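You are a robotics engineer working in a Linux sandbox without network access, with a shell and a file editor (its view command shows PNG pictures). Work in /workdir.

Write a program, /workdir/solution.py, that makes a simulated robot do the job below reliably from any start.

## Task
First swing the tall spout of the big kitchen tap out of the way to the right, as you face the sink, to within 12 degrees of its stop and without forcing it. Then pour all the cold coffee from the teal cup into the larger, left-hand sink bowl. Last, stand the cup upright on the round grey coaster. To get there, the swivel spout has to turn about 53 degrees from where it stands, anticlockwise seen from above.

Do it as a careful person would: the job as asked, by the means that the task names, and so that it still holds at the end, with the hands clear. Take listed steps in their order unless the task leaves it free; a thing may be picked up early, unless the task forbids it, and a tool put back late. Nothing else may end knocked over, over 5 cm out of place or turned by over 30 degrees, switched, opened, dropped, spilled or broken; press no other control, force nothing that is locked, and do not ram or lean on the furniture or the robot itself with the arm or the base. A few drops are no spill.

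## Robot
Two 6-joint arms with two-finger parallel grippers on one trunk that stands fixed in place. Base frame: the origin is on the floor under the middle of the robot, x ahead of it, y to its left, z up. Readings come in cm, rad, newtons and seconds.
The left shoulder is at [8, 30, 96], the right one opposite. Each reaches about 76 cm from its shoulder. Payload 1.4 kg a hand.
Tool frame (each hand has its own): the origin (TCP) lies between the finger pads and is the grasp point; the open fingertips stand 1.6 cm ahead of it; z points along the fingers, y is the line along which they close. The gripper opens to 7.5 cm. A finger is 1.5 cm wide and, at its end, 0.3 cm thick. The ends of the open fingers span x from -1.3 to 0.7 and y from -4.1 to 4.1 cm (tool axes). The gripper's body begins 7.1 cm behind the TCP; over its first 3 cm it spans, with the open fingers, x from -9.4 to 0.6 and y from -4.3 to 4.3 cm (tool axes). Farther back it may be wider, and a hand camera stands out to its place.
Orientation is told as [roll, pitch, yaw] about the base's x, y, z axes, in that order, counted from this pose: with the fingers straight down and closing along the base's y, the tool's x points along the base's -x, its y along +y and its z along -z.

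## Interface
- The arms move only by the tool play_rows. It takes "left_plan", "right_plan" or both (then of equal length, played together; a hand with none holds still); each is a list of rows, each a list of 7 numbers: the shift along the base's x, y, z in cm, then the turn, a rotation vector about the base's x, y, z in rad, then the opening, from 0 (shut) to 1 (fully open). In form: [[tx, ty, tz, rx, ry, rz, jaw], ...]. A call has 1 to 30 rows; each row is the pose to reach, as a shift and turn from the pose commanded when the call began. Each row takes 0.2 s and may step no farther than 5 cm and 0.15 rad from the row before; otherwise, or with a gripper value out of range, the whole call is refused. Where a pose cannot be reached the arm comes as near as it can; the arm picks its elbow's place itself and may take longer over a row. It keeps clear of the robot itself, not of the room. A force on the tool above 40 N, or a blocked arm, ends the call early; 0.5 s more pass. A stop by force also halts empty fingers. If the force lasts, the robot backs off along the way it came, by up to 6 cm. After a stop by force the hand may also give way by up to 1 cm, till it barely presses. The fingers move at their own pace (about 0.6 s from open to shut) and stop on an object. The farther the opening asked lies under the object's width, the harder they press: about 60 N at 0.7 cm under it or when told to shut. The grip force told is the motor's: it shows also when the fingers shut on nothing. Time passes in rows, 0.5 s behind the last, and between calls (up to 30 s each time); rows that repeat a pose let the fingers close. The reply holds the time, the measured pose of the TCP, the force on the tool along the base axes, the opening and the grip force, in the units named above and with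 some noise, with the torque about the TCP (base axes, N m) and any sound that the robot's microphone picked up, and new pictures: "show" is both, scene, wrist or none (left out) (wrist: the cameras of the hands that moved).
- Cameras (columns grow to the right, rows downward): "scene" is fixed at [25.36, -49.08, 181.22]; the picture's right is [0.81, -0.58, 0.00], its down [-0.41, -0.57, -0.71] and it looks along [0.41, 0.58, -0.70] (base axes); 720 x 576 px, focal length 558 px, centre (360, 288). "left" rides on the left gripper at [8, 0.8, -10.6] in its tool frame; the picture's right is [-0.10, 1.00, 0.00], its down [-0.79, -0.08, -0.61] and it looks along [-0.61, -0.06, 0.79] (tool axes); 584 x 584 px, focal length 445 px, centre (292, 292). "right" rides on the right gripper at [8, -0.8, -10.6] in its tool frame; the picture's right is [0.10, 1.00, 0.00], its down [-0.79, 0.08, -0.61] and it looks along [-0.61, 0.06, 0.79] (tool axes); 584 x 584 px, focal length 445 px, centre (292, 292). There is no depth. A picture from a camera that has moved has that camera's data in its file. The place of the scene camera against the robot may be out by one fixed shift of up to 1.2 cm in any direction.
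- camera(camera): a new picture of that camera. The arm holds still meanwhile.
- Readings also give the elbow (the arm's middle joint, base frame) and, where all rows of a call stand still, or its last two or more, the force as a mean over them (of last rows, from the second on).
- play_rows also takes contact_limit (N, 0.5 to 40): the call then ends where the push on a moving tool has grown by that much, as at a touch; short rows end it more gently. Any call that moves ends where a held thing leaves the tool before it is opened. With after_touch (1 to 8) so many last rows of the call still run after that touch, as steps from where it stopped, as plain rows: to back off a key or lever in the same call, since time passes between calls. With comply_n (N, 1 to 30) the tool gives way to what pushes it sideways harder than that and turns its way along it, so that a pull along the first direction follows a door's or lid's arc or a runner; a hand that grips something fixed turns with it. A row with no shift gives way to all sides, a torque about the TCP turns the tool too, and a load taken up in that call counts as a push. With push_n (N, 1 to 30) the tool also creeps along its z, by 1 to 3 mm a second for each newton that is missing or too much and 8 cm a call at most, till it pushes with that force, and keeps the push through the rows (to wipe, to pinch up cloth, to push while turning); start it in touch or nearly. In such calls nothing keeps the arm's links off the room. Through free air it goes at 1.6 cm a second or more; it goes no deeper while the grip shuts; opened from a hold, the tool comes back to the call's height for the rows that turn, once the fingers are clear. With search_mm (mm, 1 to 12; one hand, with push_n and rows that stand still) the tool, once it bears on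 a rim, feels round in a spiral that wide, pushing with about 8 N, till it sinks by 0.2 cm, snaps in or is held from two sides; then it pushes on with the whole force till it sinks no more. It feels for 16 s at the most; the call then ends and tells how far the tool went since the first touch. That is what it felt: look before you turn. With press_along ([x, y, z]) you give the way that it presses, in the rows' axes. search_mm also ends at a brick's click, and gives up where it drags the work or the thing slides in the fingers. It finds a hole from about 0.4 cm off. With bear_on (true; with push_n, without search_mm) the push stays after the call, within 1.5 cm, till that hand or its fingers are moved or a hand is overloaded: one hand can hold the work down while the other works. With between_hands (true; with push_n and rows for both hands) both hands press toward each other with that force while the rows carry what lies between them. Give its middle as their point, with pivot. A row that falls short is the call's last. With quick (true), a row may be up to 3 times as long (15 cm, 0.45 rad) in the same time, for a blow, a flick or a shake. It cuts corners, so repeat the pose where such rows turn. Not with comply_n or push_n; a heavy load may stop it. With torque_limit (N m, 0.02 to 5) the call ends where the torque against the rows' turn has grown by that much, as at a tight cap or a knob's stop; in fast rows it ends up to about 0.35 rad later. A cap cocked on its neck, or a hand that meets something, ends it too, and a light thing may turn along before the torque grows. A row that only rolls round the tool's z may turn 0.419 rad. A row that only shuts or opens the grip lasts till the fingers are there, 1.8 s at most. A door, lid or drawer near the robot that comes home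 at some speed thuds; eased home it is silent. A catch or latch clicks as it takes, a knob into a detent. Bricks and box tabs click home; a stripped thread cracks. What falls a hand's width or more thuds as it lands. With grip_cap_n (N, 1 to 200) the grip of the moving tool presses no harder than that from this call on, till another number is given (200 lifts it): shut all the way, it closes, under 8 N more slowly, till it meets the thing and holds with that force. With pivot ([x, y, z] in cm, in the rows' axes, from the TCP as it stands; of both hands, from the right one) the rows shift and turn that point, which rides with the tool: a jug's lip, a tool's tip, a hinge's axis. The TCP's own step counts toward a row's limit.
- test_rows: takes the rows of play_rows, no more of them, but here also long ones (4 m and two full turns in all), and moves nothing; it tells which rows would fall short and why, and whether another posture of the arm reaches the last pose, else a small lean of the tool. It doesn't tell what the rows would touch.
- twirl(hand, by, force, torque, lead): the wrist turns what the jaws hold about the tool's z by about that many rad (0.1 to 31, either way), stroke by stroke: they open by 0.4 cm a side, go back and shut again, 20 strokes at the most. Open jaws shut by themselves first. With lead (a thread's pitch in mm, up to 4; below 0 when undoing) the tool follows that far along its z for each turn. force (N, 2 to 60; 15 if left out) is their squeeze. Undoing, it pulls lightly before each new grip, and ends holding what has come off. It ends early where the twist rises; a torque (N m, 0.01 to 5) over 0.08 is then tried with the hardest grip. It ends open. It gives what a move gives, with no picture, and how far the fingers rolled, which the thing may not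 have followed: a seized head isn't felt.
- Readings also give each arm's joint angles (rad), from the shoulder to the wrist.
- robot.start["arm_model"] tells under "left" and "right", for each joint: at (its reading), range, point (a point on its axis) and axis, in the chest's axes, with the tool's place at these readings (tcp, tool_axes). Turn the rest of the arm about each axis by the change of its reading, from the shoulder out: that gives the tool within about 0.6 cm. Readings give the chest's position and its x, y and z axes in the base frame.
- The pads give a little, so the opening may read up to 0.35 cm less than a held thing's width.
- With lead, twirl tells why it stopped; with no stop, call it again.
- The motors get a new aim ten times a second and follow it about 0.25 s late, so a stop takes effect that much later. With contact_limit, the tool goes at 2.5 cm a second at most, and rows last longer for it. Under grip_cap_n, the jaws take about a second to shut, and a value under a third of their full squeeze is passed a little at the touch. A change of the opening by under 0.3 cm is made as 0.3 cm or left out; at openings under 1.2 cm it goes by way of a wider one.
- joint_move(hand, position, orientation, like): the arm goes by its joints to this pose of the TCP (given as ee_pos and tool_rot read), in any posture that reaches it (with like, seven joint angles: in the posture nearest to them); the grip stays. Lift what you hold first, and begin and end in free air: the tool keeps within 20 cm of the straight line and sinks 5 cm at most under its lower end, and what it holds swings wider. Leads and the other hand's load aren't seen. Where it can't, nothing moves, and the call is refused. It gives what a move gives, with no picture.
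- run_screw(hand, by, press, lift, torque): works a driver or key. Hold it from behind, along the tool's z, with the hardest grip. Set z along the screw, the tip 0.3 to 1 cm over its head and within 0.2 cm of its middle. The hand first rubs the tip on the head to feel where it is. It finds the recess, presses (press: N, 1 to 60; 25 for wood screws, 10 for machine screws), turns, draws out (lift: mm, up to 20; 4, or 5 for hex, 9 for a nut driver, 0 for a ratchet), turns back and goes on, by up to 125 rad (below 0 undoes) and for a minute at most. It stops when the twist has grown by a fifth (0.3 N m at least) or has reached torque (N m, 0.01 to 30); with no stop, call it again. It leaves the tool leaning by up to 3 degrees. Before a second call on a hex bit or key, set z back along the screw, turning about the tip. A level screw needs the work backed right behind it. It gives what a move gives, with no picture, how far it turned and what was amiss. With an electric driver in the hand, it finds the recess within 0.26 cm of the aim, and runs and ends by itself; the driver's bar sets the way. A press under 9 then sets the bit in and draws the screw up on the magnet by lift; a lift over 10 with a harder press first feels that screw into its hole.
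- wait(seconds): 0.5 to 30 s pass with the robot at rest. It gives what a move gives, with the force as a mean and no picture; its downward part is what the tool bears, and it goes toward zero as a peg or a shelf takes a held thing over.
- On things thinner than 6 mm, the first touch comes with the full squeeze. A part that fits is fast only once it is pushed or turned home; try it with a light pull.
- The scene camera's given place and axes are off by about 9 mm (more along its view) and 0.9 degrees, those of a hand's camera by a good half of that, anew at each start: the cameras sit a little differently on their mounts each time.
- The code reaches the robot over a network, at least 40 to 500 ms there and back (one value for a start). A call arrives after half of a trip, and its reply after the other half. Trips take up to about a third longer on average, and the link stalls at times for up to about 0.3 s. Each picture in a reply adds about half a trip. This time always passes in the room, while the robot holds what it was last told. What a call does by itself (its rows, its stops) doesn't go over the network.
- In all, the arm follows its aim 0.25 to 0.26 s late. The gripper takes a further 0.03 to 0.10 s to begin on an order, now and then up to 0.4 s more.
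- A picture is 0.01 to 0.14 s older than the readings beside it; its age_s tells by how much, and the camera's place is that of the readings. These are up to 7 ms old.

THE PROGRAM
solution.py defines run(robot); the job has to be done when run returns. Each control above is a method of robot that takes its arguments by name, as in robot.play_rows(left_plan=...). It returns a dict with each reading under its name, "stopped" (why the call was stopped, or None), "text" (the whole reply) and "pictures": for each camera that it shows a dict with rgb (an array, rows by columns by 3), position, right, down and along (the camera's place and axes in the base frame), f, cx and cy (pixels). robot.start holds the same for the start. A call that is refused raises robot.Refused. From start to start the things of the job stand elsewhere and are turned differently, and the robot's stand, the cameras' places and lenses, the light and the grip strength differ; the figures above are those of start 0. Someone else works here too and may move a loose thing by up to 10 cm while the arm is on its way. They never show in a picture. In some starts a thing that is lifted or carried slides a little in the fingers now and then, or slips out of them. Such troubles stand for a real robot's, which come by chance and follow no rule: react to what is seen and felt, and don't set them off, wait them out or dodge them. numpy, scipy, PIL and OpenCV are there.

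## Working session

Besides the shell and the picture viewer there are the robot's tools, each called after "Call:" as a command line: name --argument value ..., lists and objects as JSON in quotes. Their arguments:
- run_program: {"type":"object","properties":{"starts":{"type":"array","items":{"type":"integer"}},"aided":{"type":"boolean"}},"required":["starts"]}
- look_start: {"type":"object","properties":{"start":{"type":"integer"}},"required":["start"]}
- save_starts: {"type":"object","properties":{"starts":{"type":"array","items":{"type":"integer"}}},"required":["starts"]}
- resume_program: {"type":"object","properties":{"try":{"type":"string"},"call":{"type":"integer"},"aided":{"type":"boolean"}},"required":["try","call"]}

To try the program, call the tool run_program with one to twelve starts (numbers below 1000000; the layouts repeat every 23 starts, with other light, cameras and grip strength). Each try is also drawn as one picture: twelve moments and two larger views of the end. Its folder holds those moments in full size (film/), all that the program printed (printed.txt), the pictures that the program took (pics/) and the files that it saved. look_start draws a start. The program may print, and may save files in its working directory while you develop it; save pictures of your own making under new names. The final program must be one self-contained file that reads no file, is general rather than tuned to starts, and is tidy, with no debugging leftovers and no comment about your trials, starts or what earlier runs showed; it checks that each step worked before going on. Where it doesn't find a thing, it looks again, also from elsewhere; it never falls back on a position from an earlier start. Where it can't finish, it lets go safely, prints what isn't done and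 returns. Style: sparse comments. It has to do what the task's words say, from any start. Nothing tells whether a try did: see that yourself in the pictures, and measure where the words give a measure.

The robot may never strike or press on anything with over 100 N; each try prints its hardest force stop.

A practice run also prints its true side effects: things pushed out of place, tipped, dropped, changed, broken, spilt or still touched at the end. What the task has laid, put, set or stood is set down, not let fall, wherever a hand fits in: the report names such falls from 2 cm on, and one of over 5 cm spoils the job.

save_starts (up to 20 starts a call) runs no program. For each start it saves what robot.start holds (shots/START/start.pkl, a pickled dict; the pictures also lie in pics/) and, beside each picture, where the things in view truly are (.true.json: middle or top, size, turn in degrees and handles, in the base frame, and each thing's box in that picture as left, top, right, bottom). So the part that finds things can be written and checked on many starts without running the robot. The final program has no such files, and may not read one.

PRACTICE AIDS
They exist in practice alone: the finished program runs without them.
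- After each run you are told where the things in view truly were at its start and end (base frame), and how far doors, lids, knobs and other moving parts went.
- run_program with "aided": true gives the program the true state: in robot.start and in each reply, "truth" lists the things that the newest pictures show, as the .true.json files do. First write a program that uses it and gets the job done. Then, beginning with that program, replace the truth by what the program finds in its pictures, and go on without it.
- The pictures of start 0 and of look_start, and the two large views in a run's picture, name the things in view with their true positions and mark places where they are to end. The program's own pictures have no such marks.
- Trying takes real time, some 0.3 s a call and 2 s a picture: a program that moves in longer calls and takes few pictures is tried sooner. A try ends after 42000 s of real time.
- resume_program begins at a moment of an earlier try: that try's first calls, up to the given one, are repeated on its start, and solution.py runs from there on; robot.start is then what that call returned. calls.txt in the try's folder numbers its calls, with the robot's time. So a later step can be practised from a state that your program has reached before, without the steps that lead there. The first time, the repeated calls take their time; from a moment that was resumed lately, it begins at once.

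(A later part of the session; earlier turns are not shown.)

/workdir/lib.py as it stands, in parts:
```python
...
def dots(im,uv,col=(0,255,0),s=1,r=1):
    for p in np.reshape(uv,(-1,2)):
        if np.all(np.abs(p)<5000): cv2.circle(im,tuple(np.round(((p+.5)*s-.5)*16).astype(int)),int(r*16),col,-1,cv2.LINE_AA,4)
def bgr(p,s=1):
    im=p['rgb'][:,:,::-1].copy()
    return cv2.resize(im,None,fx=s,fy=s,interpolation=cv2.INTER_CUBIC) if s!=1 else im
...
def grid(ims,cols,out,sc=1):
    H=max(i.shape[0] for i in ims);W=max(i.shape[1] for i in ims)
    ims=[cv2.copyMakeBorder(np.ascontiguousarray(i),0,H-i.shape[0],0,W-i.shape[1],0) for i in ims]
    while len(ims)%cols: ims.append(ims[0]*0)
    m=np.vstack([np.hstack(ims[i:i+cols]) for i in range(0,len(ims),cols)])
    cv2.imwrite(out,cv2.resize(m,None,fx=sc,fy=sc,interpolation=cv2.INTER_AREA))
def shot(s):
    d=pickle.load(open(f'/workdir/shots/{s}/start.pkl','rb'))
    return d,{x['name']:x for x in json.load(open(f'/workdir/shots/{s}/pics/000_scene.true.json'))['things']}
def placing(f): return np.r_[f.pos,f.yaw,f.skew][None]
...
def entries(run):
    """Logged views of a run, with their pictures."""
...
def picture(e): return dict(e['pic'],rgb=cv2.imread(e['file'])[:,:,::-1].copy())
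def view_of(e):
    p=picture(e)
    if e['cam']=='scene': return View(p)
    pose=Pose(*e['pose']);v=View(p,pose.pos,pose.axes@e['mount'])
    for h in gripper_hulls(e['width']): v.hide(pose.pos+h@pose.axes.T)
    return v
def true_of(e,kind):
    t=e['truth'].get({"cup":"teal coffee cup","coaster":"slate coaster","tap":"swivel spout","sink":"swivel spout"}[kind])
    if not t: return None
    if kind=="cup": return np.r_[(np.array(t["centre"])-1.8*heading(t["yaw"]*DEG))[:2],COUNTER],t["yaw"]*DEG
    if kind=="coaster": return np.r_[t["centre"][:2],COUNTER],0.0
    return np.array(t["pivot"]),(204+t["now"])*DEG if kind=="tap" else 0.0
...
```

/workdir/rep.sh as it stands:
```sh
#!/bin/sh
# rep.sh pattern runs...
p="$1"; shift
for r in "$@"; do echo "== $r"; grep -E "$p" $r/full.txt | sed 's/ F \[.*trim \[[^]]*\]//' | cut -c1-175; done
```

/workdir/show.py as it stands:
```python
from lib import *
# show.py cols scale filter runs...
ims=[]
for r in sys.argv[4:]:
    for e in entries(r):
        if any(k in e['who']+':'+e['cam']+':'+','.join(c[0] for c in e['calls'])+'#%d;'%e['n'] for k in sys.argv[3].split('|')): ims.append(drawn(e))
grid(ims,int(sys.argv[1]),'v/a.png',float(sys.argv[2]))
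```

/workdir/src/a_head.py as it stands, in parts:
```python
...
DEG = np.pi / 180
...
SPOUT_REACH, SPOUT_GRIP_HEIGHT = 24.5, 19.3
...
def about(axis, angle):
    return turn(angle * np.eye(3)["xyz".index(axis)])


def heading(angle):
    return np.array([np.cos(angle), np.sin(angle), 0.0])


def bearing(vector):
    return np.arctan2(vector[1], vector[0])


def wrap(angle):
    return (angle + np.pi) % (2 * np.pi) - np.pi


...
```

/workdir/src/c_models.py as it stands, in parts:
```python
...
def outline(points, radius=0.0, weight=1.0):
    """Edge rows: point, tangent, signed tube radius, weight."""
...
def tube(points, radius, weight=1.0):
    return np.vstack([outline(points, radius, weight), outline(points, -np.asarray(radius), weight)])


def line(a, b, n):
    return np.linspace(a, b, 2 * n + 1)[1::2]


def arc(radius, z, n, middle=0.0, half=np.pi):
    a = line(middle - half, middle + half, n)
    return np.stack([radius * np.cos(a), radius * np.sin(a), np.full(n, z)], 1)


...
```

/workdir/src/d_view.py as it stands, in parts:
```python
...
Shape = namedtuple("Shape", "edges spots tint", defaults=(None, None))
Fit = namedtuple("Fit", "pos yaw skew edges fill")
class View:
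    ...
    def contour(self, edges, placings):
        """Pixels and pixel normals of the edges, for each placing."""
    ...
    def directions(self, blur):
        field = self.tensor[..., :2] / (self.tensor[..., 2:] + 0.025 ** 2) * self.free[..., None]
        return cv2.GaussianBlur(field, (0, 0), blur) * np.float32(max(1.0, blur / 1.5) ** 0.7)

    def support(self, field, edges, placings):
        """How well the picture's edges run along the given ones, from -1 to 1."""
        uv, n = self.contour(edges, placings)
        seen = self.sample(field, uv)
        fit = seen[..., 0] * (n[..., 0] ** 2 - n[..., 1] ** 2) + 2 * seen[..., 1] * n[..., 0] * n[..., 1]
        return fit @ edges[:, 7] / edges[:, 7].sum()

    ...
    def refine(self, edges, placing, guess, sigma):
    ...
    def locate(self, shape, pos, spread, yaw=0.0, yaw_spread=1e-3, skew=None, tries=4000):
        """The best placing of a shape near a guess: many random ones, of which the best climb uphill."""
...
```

Call:
run_program --starts '[3,5,6,7,8,9,11,12,13,14]' --aided true

```text
start 3: the program ran to its end; ended at 165 s after 88 calls; force stops 0; side effects: none; picture: runs/009_start3/film.png
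truly, at the start (base frame, cm): swivel spout middle [89.0, -13.7, 113.7], turned to -35.0 degrees (shut -49.0, open 21.0); teal coffee cup middle [61.1, 21.4, 95.8], turned 64.0 degrees; sink middle [69.3, -6.6, 77.5], turned -90.0 degrees; slate coaster middle [47.7, 34.3, 91.8], turned -64.0 degrees; blue sponge middle [65.0, -28.7, 88.9]; cutlery drawer middle [64.6, 42.3, 77.7], slid to 0.0 (shut 0.0, open 44.5)
truly, at the end (base frame, cm): swivel spout middle [90.9, -20.9, 113.7], turned to 16.4 degrees (shut -49.0, open 21.0); teal coffee cup middle [48.0, 33.4, 96.4], turned 56.0 degrees; sink middle [69.3, -6.6, 77.5], turned -90.0 degrees; slate coaster middle [47.7, 34.3, 91.8], turned -64.0 degrees; blue sponge middle [65.0, -28.7, 88.9]
truly, parts that move: swivel spout turns from -49 (shut) to 21 (open) degrees: -35 at the start, -35 to 16.4 on the way, 16.4 at the end; cutlery drawer slides from 0 (shut) to 445 (open) mm: 0 at the start, 0 to 0 on the way, 0 at the end; tap lever turns from 0 (shut) to 48 (open) degrees: 0 at the start, 0 to 0 on the way, 0 at the end; hand soap pump slides from 0 (shut) to 12 (open) mm: -0 at the start, -0 to -0 on the way, -0 at the end; counter soap pump slides from 0 (shut) to 13 (open) mm: -0 at the start, -0 to -0 on the way, -0 at the end
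The spout has been swung by about 53 degrees.
The cup has been tipped by about 111 degrees over the big bowl.
The cup stands on the coaster.

start 5: the program ran to its end; ended at 126 s after 59 calls; force stops 0; side effects: none; picture: runs/009_start5/film.png
truly, at the start (base frame, cm): swivel spout middle [84.0, -13.7, 113.7], turned to -35.0 degrees (shut -49.0, open 21.0); teal coffee cup middle [57.8, 19.7, 95.8], turned -85.0 degrees; sink middle [64.3, -6.6, 77.5], turned -90.0 degrees; slate coaster middle [41.5, 29.8, 91.8], turned -115.0 degrees; blue sponge middle [60.0, -28.7, 88.9]; sink stopper middle [56.0, 2.0, 69.4], turned -90.0 degrees; fork middle [68.8, 14.8, 102.6], turned -90.0 degrees; fork middle [70.3, 14.9, 102.5], turned -90.0 degrees; cutlery drawer middle [59.6, 42.3, 77.7], slid to 0.0 (shut 0.0, open 44.5)
truly, at the end (base frame, cm): swivel spout middle [86.0, -21.0, 113.7], turned to 17.3 degrees (shut -49.0, open 21.0); teal coffee cup middle [42.3, 28.7, 96.4], turned -47.0 degrees; sink middle [64.3, -6.6, 77.5], turned -90.0 degrees; slate coaster middle [41.5, 29.8, 91.8], turned -115.0 degrees; blue sponge middle [60.0, -28.7, 88.9]; fork middle [67.3, 17.7, 102.4], turned 90.0 degrees; green bowl middle [70.1, 32.1, 99.6], turned -91.0 degrees; fork middle [68.8, 14.8, 102.6], turned -90.0 degrees; cutlery drawer middle [59.6, 42.3, 77.7], slid to 0.0 (shut 0.0, open 44.5)
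truly, parts that move: swivel spout turns from -49 (shut) to 21 (open) degrees: -35 at the start, -35 to 17.3 on the way, 17.3 at the end; cutlery drawer slides from 0 (shut) to 445 (open) mm: 0 at the start, 0 to 0 on the way, 0 at the end; tap lever turns from 0 (shut) to 48 (open) degrees: 0 at the start, 0 to 0 on the way, 0 at the end; hand soap pump slides from 0 (shut) to 12 (open) mm: -0 at the start, -0 to -0 on the way, -0 at the end; counter soap pump slides from 0 (shut) to 13 (open) mm: -0 at the start, -0 to -0 on the way, -0 at the end
The spout has been swung by about 53 degrees.
The cup has been tipped by about 111 degrees over the big bowl.
The cup stands on the coaster.

start 6: the program ran to its end; ended at 150 s after 67 calls; force stops 0; side effects: none; picture: runs/009_start6/film.png
truly, at the start (base frame, cm): swivel spout middle [84.0, -13.7, 113.7], turned to -35.0 degrees (shut -49.0, open 21.0); teal coffee cup middle [56.8, 23.5, 95.8], turned -97.0 degrees; sink middle [64.3, -6.6, 77.5], turned -90.0 degrees; slate coaster middle [38.5, 28.2, 91.8], turned 112.0 degrees; blue sponge middle [60.0, -28.7, 88.9]; sink stopper middle [56.0, 2.0, 69.4], turned -90.0 degrees; disposer plate middle [61.7, -44.3, 59.4], turned to 0.0 degrees (shut 0.0, open 360.0); fork middle [68.8, 14.8, 102.6], turned -90.0 degrees; fork middle [70.3, 14.9, 102.5], turned -90.0 degrees; cutlery drawer middle [59.6, 42.3, 77.7], slid to 0.0 (shut 0.0, open 44.5)
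truly, at the end (base frame, cm): swivel spout middle [85.9, -20.9, 113.7], turned to 16.5 degrees (shut -49.0, open 21.0); teal coffee cup middle [38.6, 26.7, 96.4], turned -107.0 degrees; sink middle [64.3, -6.6, 77.5], turned -90.0 degrees; slate coaster middle [38.5, 28.2, 91.8], turned 112.0 degrees; blue sponge middle [60.0, -28.7, 88.9]; fork middle [67.3, 17.7, 102.4], turned 90.0 degrees; green bowl middle [70.1, 32.1, 99.6], turned -91.0 degrees; fork middle [68.8, 14.8, 102.6], turned -90.0 degrees; cutlery drawer middle [59.6, 42.3, 77.7], slid to 0.0 (shut 0.0, open 44.5)
truly, parts that move: swivel spout turns from -49 (shut) to 21 (open) degrees: -35 at the start, -35 to 16.5 on the way, 16.5 at the end; disposer plate turns from 0 (shut) to 360 (open) degrees: 0 at the start, 0 to 0 on the way, 0 at the end; cutlery drawer slides from 0 (shut) to 445 (open) mm: 0 at the start, 0 to 0 on the way, 0 at the end; tap lever turns from 0 (shut) to 48 (open) degrees: 0 at the start, 0 to 0 on the way, 0 at the end; hand soap pump slides from 0 (shut) to 12 (open) mm: -0 at the start, -0 to -0 on the way, -0 at the end; counter soap pump slides from 0 (shut) to 13 (open) mm: -0 at the start, -0 to -0 on the way, -0 at the end
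The spout has been swung by about 53 degrees.
The cup has been tipped by about 111 degrees over the big bowl.
Stopped: the cup was not found standing on the counter
Not done: stand the cup on the coaster.

start 7: the program ran to its end; ended at 205 s after 111 calls; force stops 0; side effects: none; picture: runs/009_start7/film.png
truly, at the start (base frame, cm): swivel spout middle [89.0, -18.7, 113.7], turned to -35.0 degrees (shut -49.0, open 21.0); teal coffee cup middle [61.9, 18.2, 95.8], turned 88.0 degrees; sink middle [69.3, -11.6, 77.5], turned -90.0 degrees; slate coaster middle [48.9, 28.3, 91.8], turned -65.0 degrees; blue sponge middle [65.0, -33.7, 88.9]; cutlery drawer middle [64.6, 37.3, 77.7], slid to 0.0 (shut 0.0, open 44.5)
truly, at the end (base frame, cm): swivel spout middle [90.7, -25.7, 113.7], turned to 14.6 degrees (shut -49.0, open 21.0); teal coffee cup middle [45.7, 29.1, 96.4], turned 101.0 degrees; sink middle [69.3, -11.6, 77.5], turned -90.0 degrees; slate coaster middle [48.9, 28.3, 91.8], turned -64.0 degrees; blue sponge middle [64.8, -33.6, 88.9]
truly, parts that move: swivel spout turns from -49 (shut) to 21 (open) degrees: -35 at the start, -35 to 14.6 on the way, 14.6 at the end; cutlery drawer slides from 0 (shut) to 445 (open) mm: 0 at the start, 0 to 0 on the way, 0 at the end; tap lever turns from 0 (shut) to 48 (open) degrees: 0 at the start, 0 to 0 on the way, 0 at the end; hand soap pump slides from 0 (shut) to 12 (open) mm: -0 at the start, -0 to -0 on the way, -0 at the end; counter soap pump slides from 0 (shut) to 13 (open) mm: -0 at the start, -0 to -0 on the way, -0 at the end
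The spout has been swung by about 52 degrees.
The cup has been tipped by about 111 degrees over the big bowl.
Stopped: the cup could not be gripped
Not done: stand the cup on the coaster.

start 8: the program ran to its end; ended at 121 s after 58 calls; force stops 0; side effects: none; picture: runs/009_start8/film.png
truly, at the start (base frame, cm): swivel spout middle [84.0, -13.7, 113.7], turned to -35.0 degrees (shut -49.0, open 21.0); teal coffee cup middle [55.3, 23.6, 95.8], turned -9.0 degrees; sink middle [64.3, -6.6, 77.5], turned -90.0 degrees; slate coaster middle [46.4, 35.3, 91.8], turned 14.0 degrees; blue sponge middle [60.0, -28.7, 88.9]; sink stopper middle [56.0, 2.0, 69.4], turned -90.0 degrees; fork middle [68.8, 14.8, 102.6], turned -90.0 degrees; fork middle [70.3, 14.9, 102.5], turned -90.0 degrees; cutlery drawer middle [59.6, 42.3, 77.7], slid to 0.0 (shut 0.0, open 44.5)
truly, at the end (base frame, cm): swivel spout middle [86.1, -21.1, 113.7], turned to 17.9 degrees (shut -49.0, open 21.0); teal coffee cup middle [46.4, 34.6, 96.4], turned 7.0 degrees; sink middle [64.3, -6.6, 77.5], turned -90.0 degrees; slate coaster middle [46.4, 35.3, 91.8], turned 14.0 degrees; blue sponge middle [60.0, -28.7, 88.9]; fork middle [67.3, 17.7, 102.4], turned 90.0 degrees; green bowl middle [70.1, 32.1, 99.6], turned -91.0 degrees; fork middle [68.8, 14.8, 102.6], turned -90.0 degrees; cutlery drawer middle [59.6, 42.3, 77.7], slid to 0.0 (shut 0.0, open 44.5)
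truly, parts that move: swivel spout turns from -49 (shut) to 21 (open) degrees: -35 at the start, -35 to 17.9 on the way, 17.9 at the end; cutlery drawer slides from 0 (shut) to 445 (open) mm: 0 at the start, 0 to 0 on the way, 0 at the end; tap lever turns from 0 (shut) to 48 (open) degrees: 0 at the start, 0 to 0 on the way, 0 at the end; hand soap pump slides from 0 (shut) to 12 (open) mm: -0 at the start, -0 to -0 on the way, -0 at the end; counter soap pump slides from 0 (shut) to 13 (open) mm: -0 at the start, -0 to -0 on the way, -0 at the end
The spout has been swung by about 53 degrees.
The cup has been tipped by about 111 degrees over the big bowl.
The cup stands on the coaster.

start 9: the program ran to its end; ended at 132 s after 61 calls; force stops 0; side effects: none; picture: runs/009_start9/film.png
truly, at the start (base frame, cm): swivel spout middle [89.0, -18.7, 113.7], turned to -35.0 degrees (shut -49.0, open 21.0); teal coffee cup middle [59.5, 15.2, 95.8], turned 175.0 degrees; sink middle [69.3, -11.6, 77.5], turned -90.0 degrees; slate coaster middle [49.7, 28.9, 91.8], turned -26.0 degrees; blue sponge middle [65.0, -33.7, 88.9]; cutlery drawer middle [64.6, 37.3, 77.7], slid to 0.0 (shut 0.0, open 44.5)
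truly, at the end (base frame, cm): swivel spout middle [90.7, -25.7, 113.7], turned to 14.4 degrees (shut -49.0, open 21.0); teal coffee cup middle [48.2, 28.5, 96.4], turned -159.0 degrees; sink middle [69.3, -11.6, 77.5], turned -90.0 degrees; slate coaster middle [49.7, 28.9, 91.8], turned -26.0 degrees; blue sponge middle [65.0, -33.7, 88.9]
truly, parts that move: swivel spout turns from -49 (shut) to 21 (open) degrees: -35 at the start, -36.1 to 14.4 on the way, 14.4 at the end; cutlery drawer slides from 0 (shut) to 445 (open) mm: 0 at the start, 0 to 0 on the way, 0 at the end; tap lever turns from 0 (shut) to 48 (open) degrees: 0 at the start, 0 to 0 on the way, 0 at the end; hand soap pump slides from 0 (shut) to 12 (open) mm: -0 at the start, -0 to -0 on the way, -0 at the end; counter soap pump slides from 0 (shut) to 13 (open) mm: -0 at the start, -0 to -0 on the way, -0 at the end; filter tap lever turns from 0 (shut) to 50 (open) degrees: -0 at the start, -0 to -0 on the way, -0 at the end
The spout has been swung by about 53 degrees.
The cup has been tipped by about 111 degrees over the big bowl.
The cup stands on the coaster.

start 11: the program ran to its end; ended at 134 s after 56 calls; force stops 0; side effects: none; picture: runs/009_start11/film.png
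truly, at the start (base frame, cm): swivel spout middle [79.0, 11.3, 113.7], turned to -35.0 degrees (shut -49.0, open 21.0); teal coffee cup middle [49.2, 46.5, 95.8], turned 63.0 degrees; sink middle [59.3, 18.4, 77.5], turned -90.0 degrees; slate coaster middle [33.4, 58.8, 91.8], turned -86.0 degrees; blue sponge middle [55.0, -3.7, 88.9]; sink stopper middle [51.0, 27.0, 69.4], turned -90.0 degrees; fork middle [63.8, 39.8, 102.6], turned -90.0 degrees; fork middle [62.3, 42.7, 102.4], turned 90.0 degrees; fork middle [65.3, 39.9, 102.5], turned -90.0 degrees; dessert spoon middle [64.8, -38.4, 100.8], turned 92.0 degrees; disposer plate middle [56.7, -19.3, 59.4], turned to 0.0 degrees (shut 0.0, open 360.0); dessert spoon middle [66.2, -38.4, 100.8], turned 93.0 degrees; pink rag middle [43.9, -49.1, 92.2], its own corners [[47.6, -37.6, 92.0], [56.3, -46.9, 91.8], [44.2, -62.6, 91.9], [30.7, -48.0, 91.9]], 86% lying open; dessert spoon middle [67.7, -38.4, 100.8], turned 93.0 degrees; red serving spoon middle [66.7, 43.5, 106.4], turned 103.0 degrees; dessert spoon middle [69.1, -38.4, 100.8], turned 94.0 degrees
truly, at the end (base frame, cm): swivel spout middle [79.0, 11.3, 113.7], turned to -35.0 degrees (shut -49.0, open 21.0); teal coffee cup middle [49.2, 46.5, 95.8], turned 63.0 degrees; sink middle [59.3, 18.4, 77.5], turned -90.0 degrees; slate coaster middle [33.4, 58.8, 91.8], turned -86.0 degrees; pink rag middle [43.9, -49.1, 92.2], its own corners [[47.6, -37.6, 92.0], [56.3, -46.9, 91.8], [44.2, -62.6, 91.9], [30.7, -48.0, 91.9]], 86% lying open; fork middle [62.3, 42.7, 102.4], turned 90.0 degrees; fork middle [63.8, 39.8, 102.6], turned -90.0 degrees; dessert spoon middle [64.8, -38.4, 100.8], turned 92.0 degrees; fork middle [65.3, 39.9,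 102.5], turned -90.0 degrees; dessert spoon middle [66.2, -38.4, 100.8], turned 93.0 degrees; clean sign magnet middle [30.3, -50.5, 72.5], turned -90.0 degrees; dessert spoon middle [67.7, -38.4, 100.8], turned 93.0 degrees; red serving spoon middle [66.7, 43.5, 106.4], turned 103.0 degrees; blue sponge middle [55.0, -3.7, 88.9]; dessert spoon middle [69.1, -38.4, 100.8], turned 94.0 degrees
truly, parts that move: swivel spout turns from -49 (shut) to 21 (open) degrees: -35 at the start, -35 to -35 on the way, -35 at the end; disposer plate turns from 0 (shut) to 360 (open) degrees: 0 at the start, 0 to 0 on the way, 0 at the end; cutlery drawer slides from 0 (shut) to 445 (open) mm: 0 at the start, 0 to 0 on the way, 0 at the end; tap lever turns from 0 (shut) to 48 (open) degrees: 0 at the start, 0 to 0 on the way, 0 at the end; hand soap pump slides from 0 (shut) to 12 (open) mm: -0 at the start, -0 to -0 on the way, -0 at the end; counter soap pump slides from 0 (shut) to 13 (open) mm: -0 at the start, -0 to -0 on the way, -0 at the end
Stopped: the spout did not turn far enough
Not done: swing the spout aside; pour the coffee into the big bowl; stand the cup on the coaster.

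start 12: the program ran to its end; ended at 122 s after 56 calls; force stops 0; side effects: none; picture: runs/009_start12/film.png
truly, at the start (base frame, cm): swivel spout middle [84.0, -13.7, 113.7], turned to -35.0 degrees (shut -49.0, open 21.0); teal coffee cup middle [56.4, 23.2, 95.8], turned 175.0 degrees; sink middle [64.3, -6.6, 77.5], turned -90.0 degrees; slate coaster middle [45.4, 36.3, 91.8], turned 106.0 degrees; blue sponge middle [60.0, -28.7, 88.9]; sink stopper middle [56.0, 2.0, 69.4], turned -90.0 degrees; fork middle [68.8, 14.8, 102.6], turned -90.0 degrees; cutlery drawer middle [59.6, 42.3, 77.7], slid to 0.0 (shut 0.0, open 44.5); fork middle [70.3, 14.9, 102.5], turned -90.0 degrees
truly, at the end (base frame, cm): swivel spout middle [85.8, -20.8, 113.7], turned to 15.4 degrees (shut -49.0, open 21.0); teal coffee cup middle [44.6, 36.2, 96.4], turned -168.0 degrees; sink middle [64.3, -6.6, 77.5], turned -90.0 degrees; slate coaster middle [45.4, 36.3, 91.8], turned 105.0 degrees; blue sponge middle [60.0, -28.7, 88.9]; fork middle [67.3, 17.7, 102.4], turned 90.0 degrees; green bowl middle [70.1, 32.1, 99.6], turned -91.0 degrees; fork middle [68.8, 14.8, 102.6], turned -90.0 degrees
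truly, parts that move: swivel spout turns from -49 (shut) to 21 (open) degrees: -35 at the start, -35.4 to 15.4 on the way, 15.4 at the end; cutlery drawer slides from 0 (shut) to 445 (open) mm: 0 at the start, 0 to 0 on the way, 0 at the end; tap lever turns from 0 (shut) to 48 (open) degrees: 0 at the start, 0 to 0 on the way, 0 at the end; hand soap pump slides from 0 (shut) to 12 (open) mm: -0 at the start, -0 to -0 on the way, -0 at the end; counter soap pump slides from 0 (shut) to 13 (open) mm: -0 at the start, -0 to -0 on the way, -0 at the end
The spout has been swung by about 54 degrees.
The cup has been tipped by about 111 degrees over the big bowl.
The cup stands on the coaster.

start 13: the program ran to its end; ended at 170 s after 87 calls; force stops 0; side effects: none; picture: runs/009_start13/film.png
truly, at the start (base frame, cm): swivel spout middle [89.0, -8.7, 113.7], turned to -35.0 degrees (shut -49.0, open 21.0); teal coffee cup middle [59.7, 26.0, 95.8], turned 83.0 degrees; sink middle [69.3, -1.6, 77.5], turned -90.0 degrees; slate coaster middle [44.0, 39.9, 91.8], turned -108.0 degrees; blue sponge middle [65.0, -23.7, 88.9]; cutlery drawer middle [64.6, 47.3, 77.7], slid to 0.0 (shut 0.0, open 44.5); clean sign magnet middle [40.3, -70.5, 72.5], turned -90.0 degrees; fork middle [72.3, 22.7, 102.4], turned 90.0 degrees
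truly, at the end (base frame, cm): swivel spout middle [90.9, -15.9, 113.7], turned to 16.4 degrees (shut -49.0, open 21.0); teal coffee cup middle [44.4, 42.3, 96.4], turned 103.0 degrees; sink middle [69.3, -1.6, 77.5], turned -90.0 degrees; slate coaster middle [44.1, 39.9, 91.8], turned -108.0 degrees; blue sponge middle [65.0, -23.7, 88.9]
truly, parts that move: swivel spout turns from -49 (shut) to 21 (open) degrees: -35 at the start, -35.3 to 16.4 on the way, 16.4 at the end; cutlery drawer slides from 0 (shut) to 445 (open) mm: 0 at the start, 0 to 0 on the way, 0 at the end; tap lever turns from 0 (shut) to 48 (open) degrees: 0 at the start, 0 to 0 on the way, 0 at the end; hand soap pump slides from 0 (shut) to 12 (open) mm: -0 at the start, -0 to -0 on the way, -0 at the end; counter soap pump slides from 0 (shut) to 13 (open) mm: -0 at the start, -0 to -0 on the way, -0 at the end; filter tap lever turns from 0 (shut) to 50 (open) degrees: -0 at the start, -0 to -0 on the way, -0 at the end
The spout has been swung by about 53 degrees.
The cup has been tipped by about 114 degrees over the big bowl.
The cup stands on the coaster.

start 14: the program ran to its end; ended at 136 s after 65 calls; force stops 0; side effects: none; picture: runs/009_start14/film.png
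truly, at the start (base frame, cm): swivel spout middle [84.0, -13.7, 113.7], turned to -35.0 degrees (shut -49.0, open 21.0); teal coffee cup middle [56.8, 28.8, 95.8], turned 75.0 degrees; sink middle [64.3, -6.6, 77.5], turned -90.0 degrees; slate coaster middle [38.1, 23.7, 91.8], turned 99.0 degrees; blue sponge middle [60.0, -28.7, 88.9]; sink stopper middle [56.0, 2.0, 69.4], turned -90.0 degrees; fork middle [68.8, 14.8, 102.6], turned -90.0 degrees; fork middle [70.3, 14.9, 102.5], turned -90.0 degrees; cutlery drawer middle [59.6, 42.3, 77.7], slid to 0.0 (shut 0.0, open 44.5)
truly, at the end (base frame, cm): swivel spout middle [85.9, -20.9, 113.7], turned to 16.7 degrees (shut -49.0, open 21.0); teal coffee cup middle [39.8, 23.9, 96.4], turned 39.0 degrees; sink middle [64.3, -6.6, 77.5], turned -90.0 degrees; slate coaster middle [38.1, 23.7, 91.8], turned 99.0 degrees; blue sponge middle [60.0, -28.7, 88.9]; fork middle [67.3, 17.7, 102.4], turned 90.0 degrees; green bowl middle [70.1, 32.1, 99.6], turned -91.0 degrees; fork middle [68.8, 14.8, 102.6], turned -90.0 degrees
truly, parts that move: swivel spout turns from -49 (shut) to 21 (open) degrees: -35 at the start, -35.1 to 16.7 on the way, 16.7 at the end; cutlery drawer slides from 0 (shut) to 445 (open) mm: 0 at the start, 0 to 0 on the way, 0 at the end; tap lever turns from 0 (shut) to 48 (open) degrees: 0 at the start, 0 to 0 on the way, 0 at the end; hand soap pump slides from 0 (shut) to 12 (open) mm: -0 at the start, -0 to -0 on the way, -0 at the end; counter soap pump slides from 0 (shut) to 13 (open) mm: -0 at the start, -0 to -0 on the way, -0 at the end
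The spout has been swung by about 53 degrees.
The cup has been tipped by about 114 degrees over the big bowl.
Stopped: the cup was not found standing on the counter
Not done: stand the cup on the coaster.
```

```bash
cd /workdir && ./rep.sh 'FIT (tap|sink|mount r)|lead_spout' runs/009_start11 && python show.py 5 0.55 'right|scene' runs/009_start11
```

```text
== runs/009_start11
FIT mount right [-1.02  0.5   1.47] edges 0.63
FIT sink #7 scene ok pos [90.09  8.36 91.46] yaw -2.3 skew [-0.3  0.2  0.1] edges 0.47 fill 0.00 ERR [ 2.59 -1.34 -0.04]
FIT tap #7 scene ok pos [90.11  8.24 91.51] yaw 167.8 skew [-0.4  0.2  0.1] edges 0.54 fill 0.67 yawerr -1.2 now -35.0 ERR [ 2.71 -0.97  0.01]
FIT tap #9 right ok pos [88.09  9.93 92.96] yaw 166.1 skew [-3.7  3.8 -1.7] edges 0.61 fill 0.73 yawerr -2.9 now -35.0 ERR [0.86 1.44 1.46]
FIT tap #11 right ok pos [87.69 10.18 93.35] yaw 165.8 skew [-5.7  3.5 -0.6] edges 0.52 fill 0.65 yawerr -3.2 now -35.0 ERR [0.49 1.79 1.85]
   12 t27 swing_spout/lead_spout right [ 58.5  11.8 112.6] err [-0.06 -0.09 -0.3 ] [-0.4  0.2 -0.2] w 7.5 
   13 t30 swing_spout/lead_spout right [ 65.1  17.1 112.6] err [  0.29   0.54 -11.62] [-8.7 10.7  0.5] w 7.5 ROOM -0.24
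   14 t32 swing_spout/lead_spout/settle right [ 65.1  17.1 112.6] err [  0.37   0.49 -12.01] [-9.  11.1  0.1] w 7.5 ROOM -0.24
   15 t33 swing_spout/lead_spout/settle right [ 65.1  17.1 112.6] err [  0.51   0.51 -11.45] [-8.3 10.2  0.2] w 7.5 ROOM -0.24
   16 t34 swing_spout/lead_spout/settle right [ 65.1  17.1 112.6] err [  0.63   0.36 -10.21] [-7.5  9.3  0. ] w 7.5 ROOM -0.24
   17 t41 swing_spout/lead_spout/grip right [ 65.1  17.1 112.6] err [  0.66   0.47 -12.28] [-8.6 10.7 -0.1] w 0.01 ROOM -0.24
   18 t43 swing_spout/lead_spout right [ 65.1  17.1 112.6] err [  0.63   0.47 -11.35] [-8.2 10.2 -0.1] w 7.5 ROOM -0.24
   19 t47 swing_spout/lead_spout right [ 58.5  11.8 112.6] err [ 0.02  0.19 -0.01] [-0.1 -0.2  0.2] w 7.5 ROOM -0.09
FIT tap #21 right ok pos [88.56 10.45 92.67] yaw 165.4 skew [-4.4  4.  -0.3] edges 0.54 fill 0.77 yawerr -3.6 now -35.0 ERR [1.39 2.24 1.17]
FIT tap #23 right ok pos [89.13 10.79 93.78] yaw 163.5 skew [-3.8  5.1  0.8] edges 0.44 fill 0.69 yawerr -5.5 now -35.0 ERR [2.19 3.39 2.28]
   24 t57 swing_spout/lead_spout right [ 60.2  13.4 113.1] err [-0.12 -0.02 -0.42] [-0.7  0.4  0.2] w 7.5 
   25 t60 swing_spout/lead_spout right [ 66.8  18.7 113.1] err [ -1.5   -0.93 -14.81] [-10.4  12.6   0.5] w 7.5 ROOM -0.24
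   26 t62 swing_spout/lead_spout/settle right [ 66.8  18.7 113.1] err [ -1.33  -0.87 -13.33] [-8.8 10.9  0. ] w 7.5 ROOM -0.24
   27 t63 swing_spout/lead_spout/settle right [ 66.8  18.7 113.1] err [ -1.26  -1.02 -13.06] [-8.7 10.8  0. ] w 7.5 ROOM -0.24
   28 t64 swing_spout/lead_spout/settle right [ 66.8  18.7 113.1] err [ -1.33  -1.07 -12.71] [-8.8 10.9  0. ] w 7.5 ROOM -0.24
   29 t71 swing_spout/lead_spout/grip right [ 66.8  18.7 113.1] err [ -1.47  -1.16 -11.54] [-8.7 10.8  0.1] w 0.03 ROOM -0.24
   30 t73 swing_spout/lead_spout right [ 66.8  18.7 113.1] err [ -1.46  -1.2  -11.07] [-8.4 10.3  0.1] w 7.5 ROOM -0.24
   31 t77 swing_spout/lead_spout right [ 60.2  13.4 113.1] err [ 0.    0.15 -0.07] [-0.1 -0.1  0.1] w 7.5 ROOM -0.24
FIT tap #33 right ok pos [89.25 11.06 91.77] yaw 94.5 skew [-3.8  2.8  0.3] edges 0.53 fill 0.84 yawerr -74.5 now -35.0 ERR [23.87 21.11  0.27]
FIT tap #35 right NONE pos [90.42 10.18 91.27] yaw 91.6 skew [ 0.3 -4.3  5.2] edges 0.11 fill 0.43 yawerr -77.4 now -35.0 ERR [26.28 20.29 -0.23]
FIT tap #37 right NONE pos [90.52 10.08 91.22] yaw 91.3 skew [ 1.2 -4.   5.5] edges 0.14 fill 0.42 yawerr -77.7 now -35.0 ERR [26.51 20.2  -0.28]
FIT tap #39 right NONE pos [90.27 10.37 91.15] yaw 91.9 skew [-0.7 -7.2  4.7] edges 0.14 fill 0.40 yawerr -77.1 now -35.0 ERR [26.   20.48 -0.35]
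   40 t95 swing_spout/lead_spout right [ 81.9  31.1 111.1] err [-16.01 -12.68 -15.74] [-8.7 10.2  0.4] w 7.5 ROOM -0.24
   41 t98 swing_spout/lead_spout right [ 88.5  36.4 111.1] err [-22.55 -17.89 -17.04] [-8.6 10.2  0.3] w 7.5 ROOM -0.24
   42 t100 swing_spout/lead_spout/settle right [ 88.5  36.4 111.1] err [-22.52 -17.97 -17.12] [-8.7 10.4  0.3] w 7.5 ROOM -0.24
   43 t101 swing_spout/lead_spout/settle right [ 88.5  36.4 111.1] err [-22.45 -17.94 -15.97] [-8.1  9.9  0.1] w 7.5 ROOM -0.24
   44 t102 swing_spout/lead_spout/settle right [ 88.5  36.4 111.1] err [-22.35 -18.03 -16.01] [-8.2 10.   0. ] w 7.5 ROOM -0.24
   45 t109 swing_spout/lead_spout/grip right [ 88.5  36.4 111.1] err [-22.42 -18.1  -17.22] [-8.5 10.9 -0. ] w 0.01 ROOM -0.24
   46 t112 swing_spout/lead_spout right [ 88.5  36.4 111.1] err [-22.37 -18.09 -17.21] [-8.4 10.8 -0. ] w 7.47 ROOM -0.24
   47 t114 swing_spout/lead_spout right [ 81.9  31.1 111.1] err [-15.89 -12.89 -15.65] [-8.6 11.1 -0. ] w 7.47 ROOM -0.24
FIT tap #49 right NONE pos [89.29 12.06 91.44] yaw 65.8 skew [ 0.4 -1.1 -1.8] edges 0.10 fill 0.48 yawerr -103.2 now -35.0 ERR [35.9  20.02 -0.06]
FIT tap #51 right NONE pos [89.66 10.95 91.28] yaw 75.9 skew [ 1.  -3.3  0.4] edges 0.17 fill 0.43 yawerr -93.1 now -35.0 ERR [32.19 20.33 -0.22]
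FIT tap #53 right NONE pos [89.44 11.08 91.46] yaw 73.9 skew [-0.5 -1.2  0.3] edges 0.05 fill 0.42 yawerr -95.1 now -35.0 ERR [32.77 20.25 -0.04]
```

View /workdir/v/a.png

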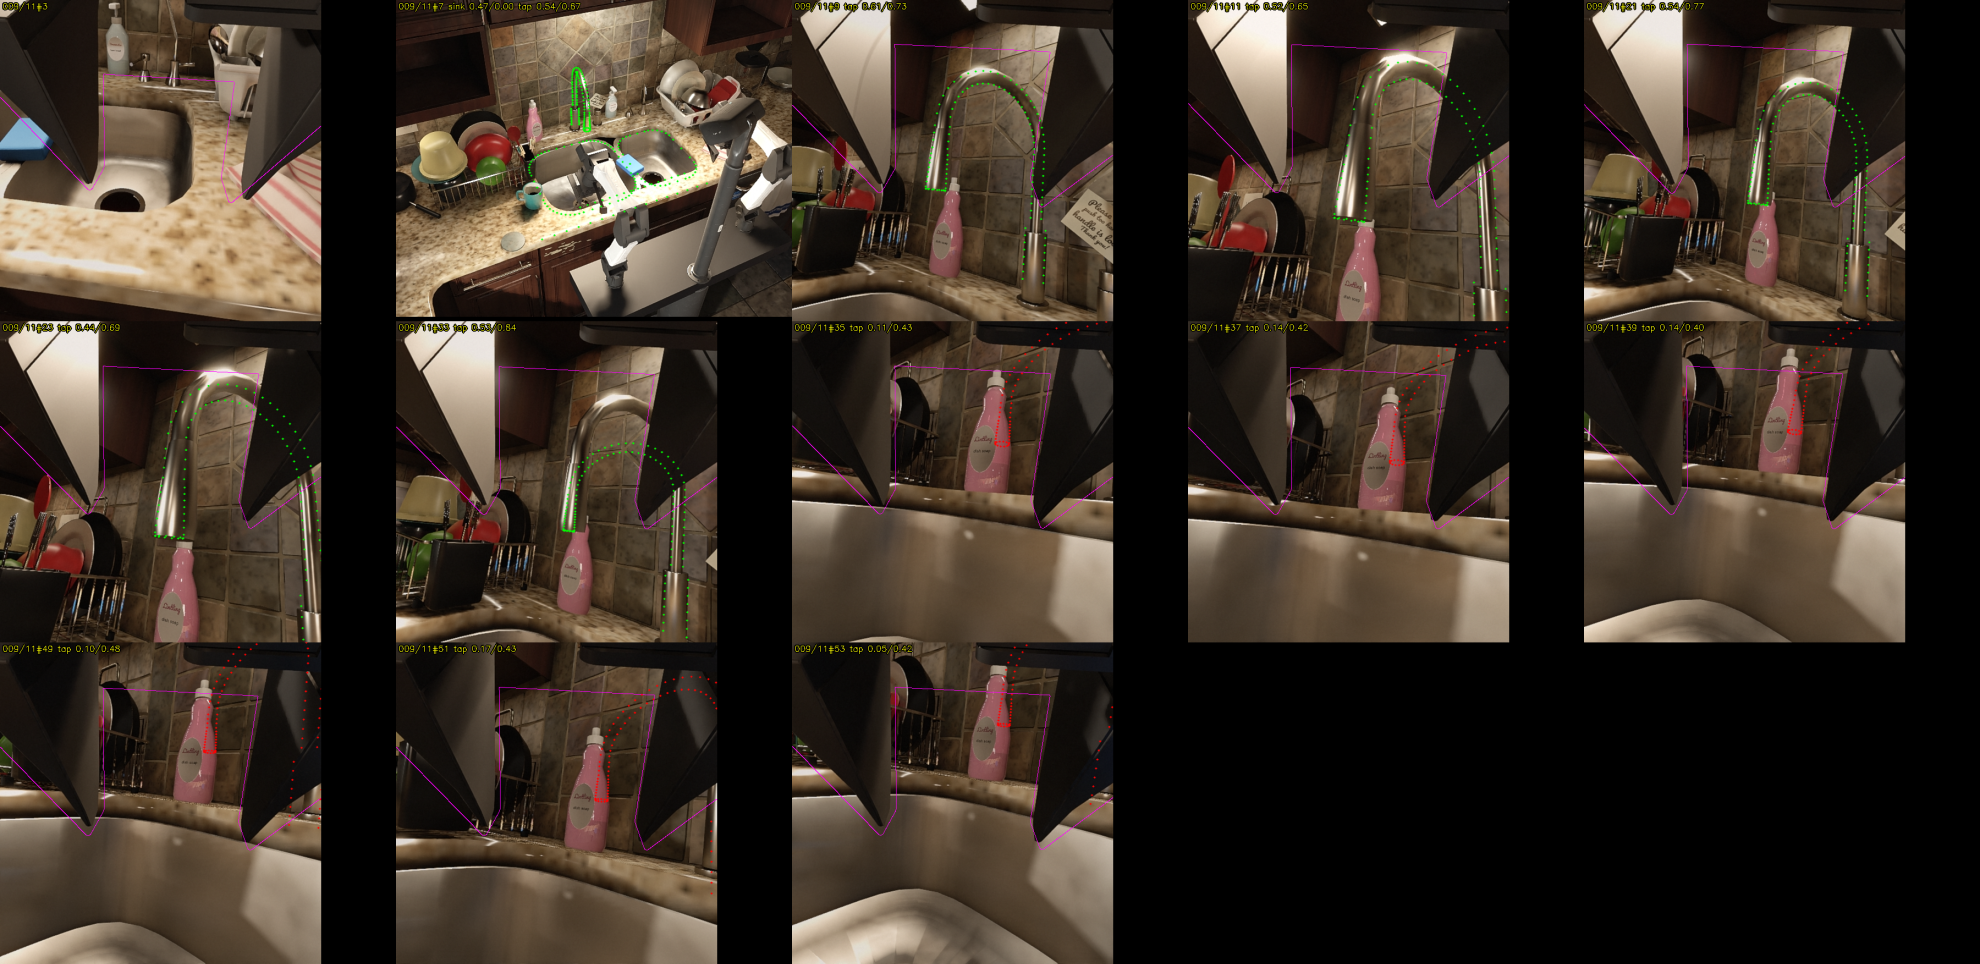

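```bash
cd /workdir && python - <<'E'
from lib import *
print(shot(0)[1]['swivel spout'])
for r in sorted(glob.glob('runs/00[89]*')):
    out=[]
    for e in entries(r)[:8]:
        if e['cam']=='right': mount=e['mount']
        for kind,a,kw,f,ok,uv in e['calls']:
            if kind=='tap' and e['cam']=='right' and len(out)<3:
                f=Fit(*f);p,y=true_of(e,'tap');err=f.pos-p+SPOUT_REACH*(heading(f.yaw)-heading(y))
                az=bearing(p+SPOUT_REACH*heading(y)-[6,-30,0])
                out.append('%s y%5.1f sk%s %.2f'%((err@about('z',az)).round(1),wrap(f.yaw-y)/DEG,(f.skew@about('z',az)/DEG).round(0),f.edges))
    print(r[5:],p[:2],mount.round(1),' | '.join(out))
E
python - <<'E'
from lib import *
ims=[]
for r,n in (('runs/009_start11',9),('runs/009_start11',11),('runs/009_start3',11)):
    e=[e for e in entries(r) if e['n']>=n and e['cam']=='right'][0]
    im=bgr(picture(e),1.5);dots(im,e['calls'][0][5],s=1.5,r=1.5);ims.append(im[::-1,::-1][:,200:])
grid(ims,3,'v/a.png',.9)
E
```

```text
{'name': 'swivel spout', 'centre': [89.0, -13.7, 113.7], 'handles': [[73.4, -10.6, 113.0]], 'moves': 'turns', 'axis': [0.0, 0.0, 1.0], 'pivot': [97.5, -15.3, 91.5], 'now': -35.0, 'shut_open': [-49.0, 21.0], 'box': [462, 201, 615, 348]}
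008_start1 [ 87.5 -15.3] [-0.1 -0.1 -0.7] [ 1.2 -0.1 -0.5] y  0.8 sk[ 1. -2.  0.] 0.62 | [ 0.7 -0.4 -0.3] y  1.2 sk[ 1. -2.  1.] 0.62 | [ 0.8  0.3 -0.3] y -0.0 sk[ 1. -2.  0.] 0.65
008_start2 [ 87.5 -20.3] [-0.1 -0.4 -0.1] [-0.6  0.1  0.5] y  1.4 sk[-3.  1.  1.] 0.55 | [-0.5 -0.2  0.5] y  1.3 sk[-3.  1.  1.] 0.53 | [0.1 0.1 0.6] y -0.1 sk[-4.  1.  1.] 0.63
009_start11 [87.5  9.7] [-1.   0.5  1.5] [1.6 0.6 1.5] y -2.9 sk[-1.  5. -2.] 0.61 | [1.5 1.1 1.8] y -3.2 sk[-2.  6. -1.] 0.52 | [2.5 0.9 1.2] y -3.6 sk[-1.  6. -0.] 0.54
009_start12 [ 92.5 -15.3] [-0.8 -0.2 -0. ] [1.2 0.3 1. ] y -0.6 sk[ 0.  4. -1.] 0.73 | [-0.1  0.2  1.6] y  0.4 sk[ 0.  3. -1.] 0.60 | [0.5 0.5 1. ] y  0.6 sk[-1.  4. -0.] 0.65
009_start13 [ 97.5 -10.3] [ 0.5 -0.7 -0.6] [ 1.  -0.1 -0.1] y -0.6 sk[ 2. -1. -0.] 0.60 | [ 0.6 -0.3  0. ] y -0.2 sk[ 2. -2.  0.] 0.58 | [ 0.6  0.2 -0.1] y -0.9 sk[ 1. -1.  0.] 0.76
009_start14 [ 92.5 -15.3] [0.6 0.5 0.2] [-1.2 -0.1  0. ] y  2.0 sk[-1. -3. -0.] 0.73 | [ 0.2 -0.5 -0.3] y  1.7 sk[-0. -3.  0.] 0.68 | [-0.5  0.4 -0.1] y -0.9 sk[-1. -3. -0.] 0.69
009_start3 [ 97.5 -15.3] [ 0.5  0.2 -0.5] [0.8 0.4 0.2] y -0.2 sk[-1.  0.  0.] 0.77 | [ 0.7 -0.3  0.3] y  0.9 sk[ 1.  1. -0.] 0.61 | [0.8 0.3 0.2] y  0.1 sk[-1.  0. -0.] 0.64
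009_start5 [ 92.5 -15.3] [ 0.1 -0.1  0.2] [ 0.7 -0.5  0.5] y -1.4 sk[ 2.  0. -1.] 0.76 | [ 0.4 -0.2  0.6] y -1.3 sk[ 2.  1. -1.] 0.72 | [ 0.3 -0.2  0.4] y -0.9 sk[ 2.  1. -0.] 0.73
009_start6 [ 92.5 -15.3] [-0.5 -0.4  0. ] [ 0.8 -0.2  0.4] y -0.5 sk[-0.  2. -0.] 0.68 | [0.2 0.  0.8] y -0.5 sk[-0.  1. -0.] 0.59 | [-0.3  0.1  0.5] y -1.4 sk[-1.  1.  1.] 0.75
009_start7 [ 97.5 -20.3] [-0.3 -0.  -0.2] [0.1 0.1 1.1] y -1.0 sk[-0.  1. -1.] 0.75 | [0.1 0.  1.3] y -0.6 sk[ 0.  1. -1.] 0.71 | [0.1 0.3 1. ] y -0.9 sk[-0.  2. -0.] 0.61
009_start8 [ 92.5 -15.3] [ 0.3  0.4 -1.2] [ 0.3 -0.6 -0.4] y  0.3 sk[ 2. -2.  0.] 0.72 | [ 0.9 -0.7 -0.4] y -0.2 sk[ 1. -2.  1.] 0.68 | [ 0.5 -0.3 -0.5] y -1.1 sk[ 1. -2.  0.] 0.68
009_start9 [ 97.5 -20.3] [-0.5 -0.   0.2] [-0.   0.9  0.5] y  0.7 sk[ 1. -2. -1.] 0.67 | [ 0.5  0.1 -0.1] y  1.7 sk[ 3.  0. -0.] 0.67 | [0.6 0.4 0.1] y  2.1 sk[ 2. -0. -1.] 0.58
```

View /workdir/v/a.png

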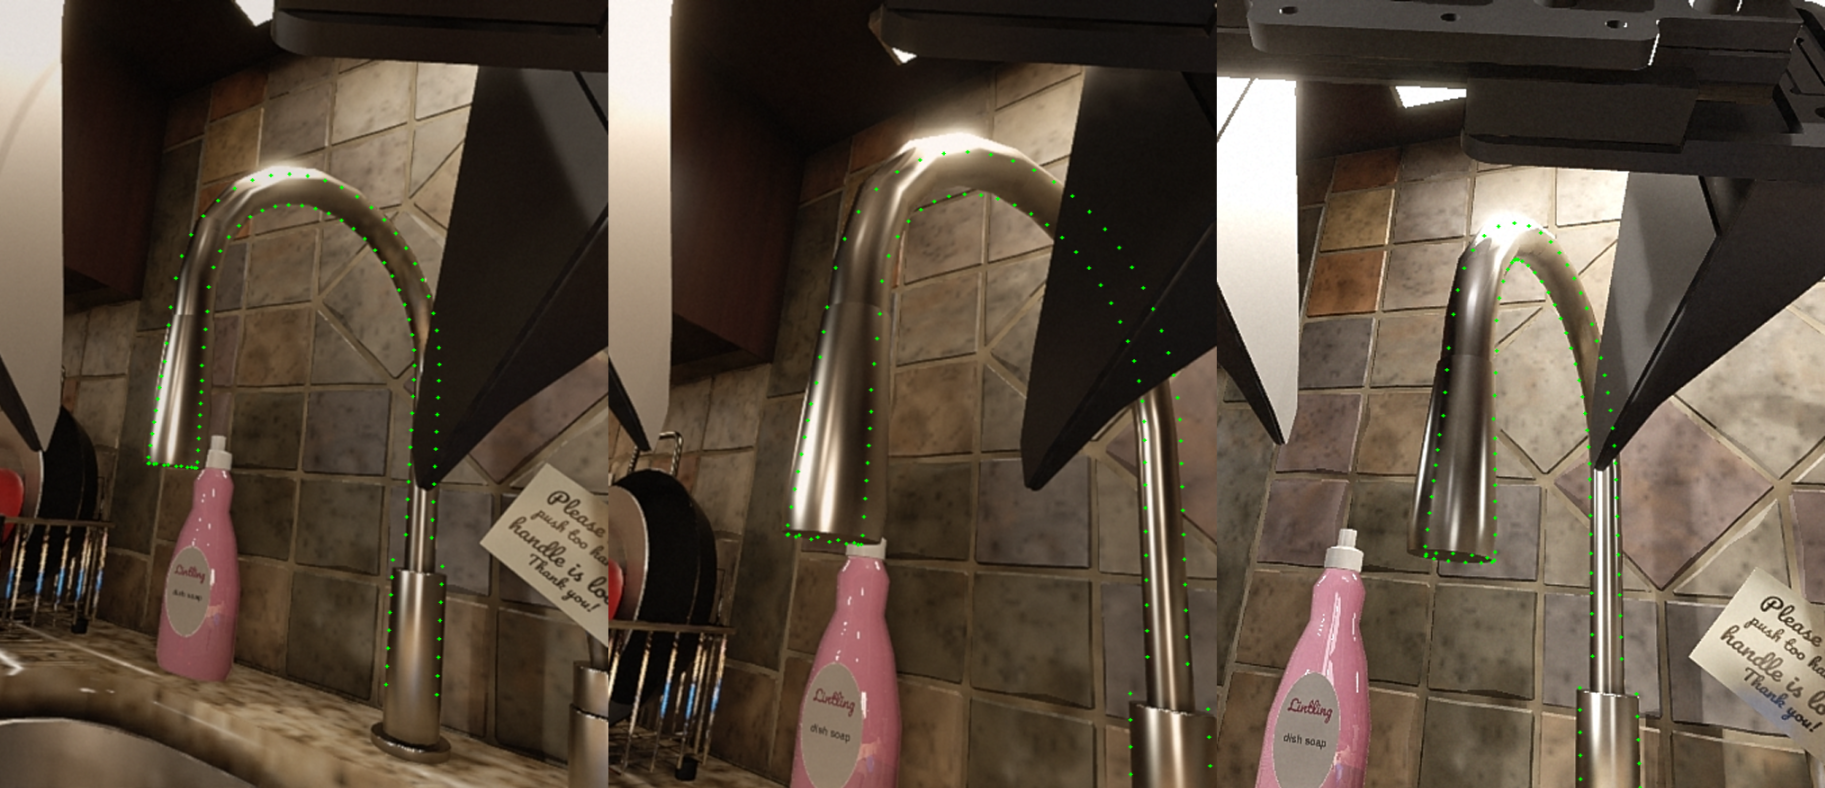

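```bash
cd /workdir && cat > t7.py <<'E'
from lib import *
V=[]
for r in sorted(glob.glob('runs/00[89]*')):
    k=0
    for e in entries(r):
        for kind,a,kw,f,ok,uv in e['calls']:
            if kind=='tap' and e['cam']=='right' and k<3:
                k+=1;v=view_of(e);p,y=true_of(e,'tap')
                V.append([v,v.directions(0.9),placing(Fit(*f))[0],np.r_[p,y,0,0,0],e])
def edges(P):
    a = line(0, np.pi, 24);R=P['R']
    bow = np.stack([R / 2 * (1 - np.cos(a)) + P['sh'] * np.sin(a) ** 2, 0 * a, P['bz'] + P['rise'] * np.sin(a)**P['pw']], 1)
    return np.vstack([tube(line([0, 0, 1.5], [0, 0, P['fz']-.3], 8), P['fr']), tube(line([0, 0, P['fz']+.4], [0, 0, P['bz']], 10), P['tr']),
        tube(bow, P['tr']), tube(line([R, 0, 25.8], [R, 0, P['hz']], 12), line(P['h1'], P['h0'], 12), 1.5),
        outline(arc(P['h0']-.03, P['hz'], 12) + [R, 0, 0])])
P=dict(R=24.5,sh=-.24,bz=26.9,rise=10.2,pw=1.,fz=12.6,fr=1.85,tr=1.0,h1=1.2,h0=1.65,hz=17.1)
S=dict(R=.15,sh=.2,bz=.3,rise=.2,pw=.05,fr=.05,tr=.04,h1=.05,h0=.05,hz=.12)
sig=np.r_[.6,.6,.6,1*DEG,[3*DEG]*3]
def score(P,keep=False):
    E=edges(P);t=[]
    for x in V:
        v,fld,p,g,_=x
        q=v.refine(E,p,g,sig);t.append(v.support(fld,E,q[None])[0])
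        if keep: x[2]=q
    return np.mean(t)
def reseat(P):
    E=edges(P)
    for x in V:
        f=x[0].locate(Shape(E),x[3][:3],[.6]*3,x[3][3],1*DEG,tries=4000);x[2]=placing(f)[0]
for it in range(4):
    reseat(P);best=score(P,True)
    for k in S:
        for d in (1,-1):
            while True:
                Q=dict(P);Q[k]+=d*S[k];s=score(Q)
                if s>best+3e-4: best,P=s,Q
                else: break
    print(it,round(best,3),{k:round(v,2) for k,v in P.items()},flush=True)
err=np.array([x[2]-x[3] for x in V]);print(err.mean(0)*[1,1,1,57,57,57,57],err.std(0)*[1,1,1,57,57,57,57])
E=edges(P);ims=[]
for i in (6,7,19):
    x=V[i];im=bgr(picture(x[4]),1.5);dots(im,x[0].contour(E,x[2][None])[0],s=1.5,r=1.5);ims.append(im[::-1,::-1][:,200:])
grid(ims,3,'v/a.png',.9)
E
time python t7.py
```

```text
0 0.644 {'R': 24.5, 'sh': -0.24, 'bz': 26.9, 'rise': 10.2, 'pw': 1.0, 'fz': 12.6, 'fr': 1.95, 'tr': 1.04, 'h1': 1.05, 'h0': 1.65, 'hz': 17.1}
1 0.646 {'R': 24.5, 'sh': -0.24, 'bz': 26.9, 'rise': 10.2, 'pw': 1.0, 'fz': 12.6, 'fr': 1.95, 'tr': 1.04, 'h1': 1.05, 'h0': 1.65, 'hz': 17.1}
2 0.646 {'R': 24.5, 'sh': -0.24, 'bz': 26.9, 'rise': 10.2, 'pw': 1.0, 'fz': 12.6, 'fr': 1.95, 'tr': 1.04, 'h1': 1.05, 'h0': 1.65, 'hz': 17.1}
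3 0.646 {'R': 24.5, 'sh': -0.24, 'bz': 26.9, 'rise': 10.2, 'pw': 1.0, 'fz': 12.6, 'fr': 1.95, 'tr': 1.04, 'h1': 1.05, 'h0': 1.65, 'hz': 17.1}
[ 0.07  0.06  0.29 -0.07 -0.06  0.52 -0.18] [0.24 0.16 0.58 0.29 1.97 2.07 0.95]
real	0m43.498s
user	0m42.423s
sys	0m2.006s
```

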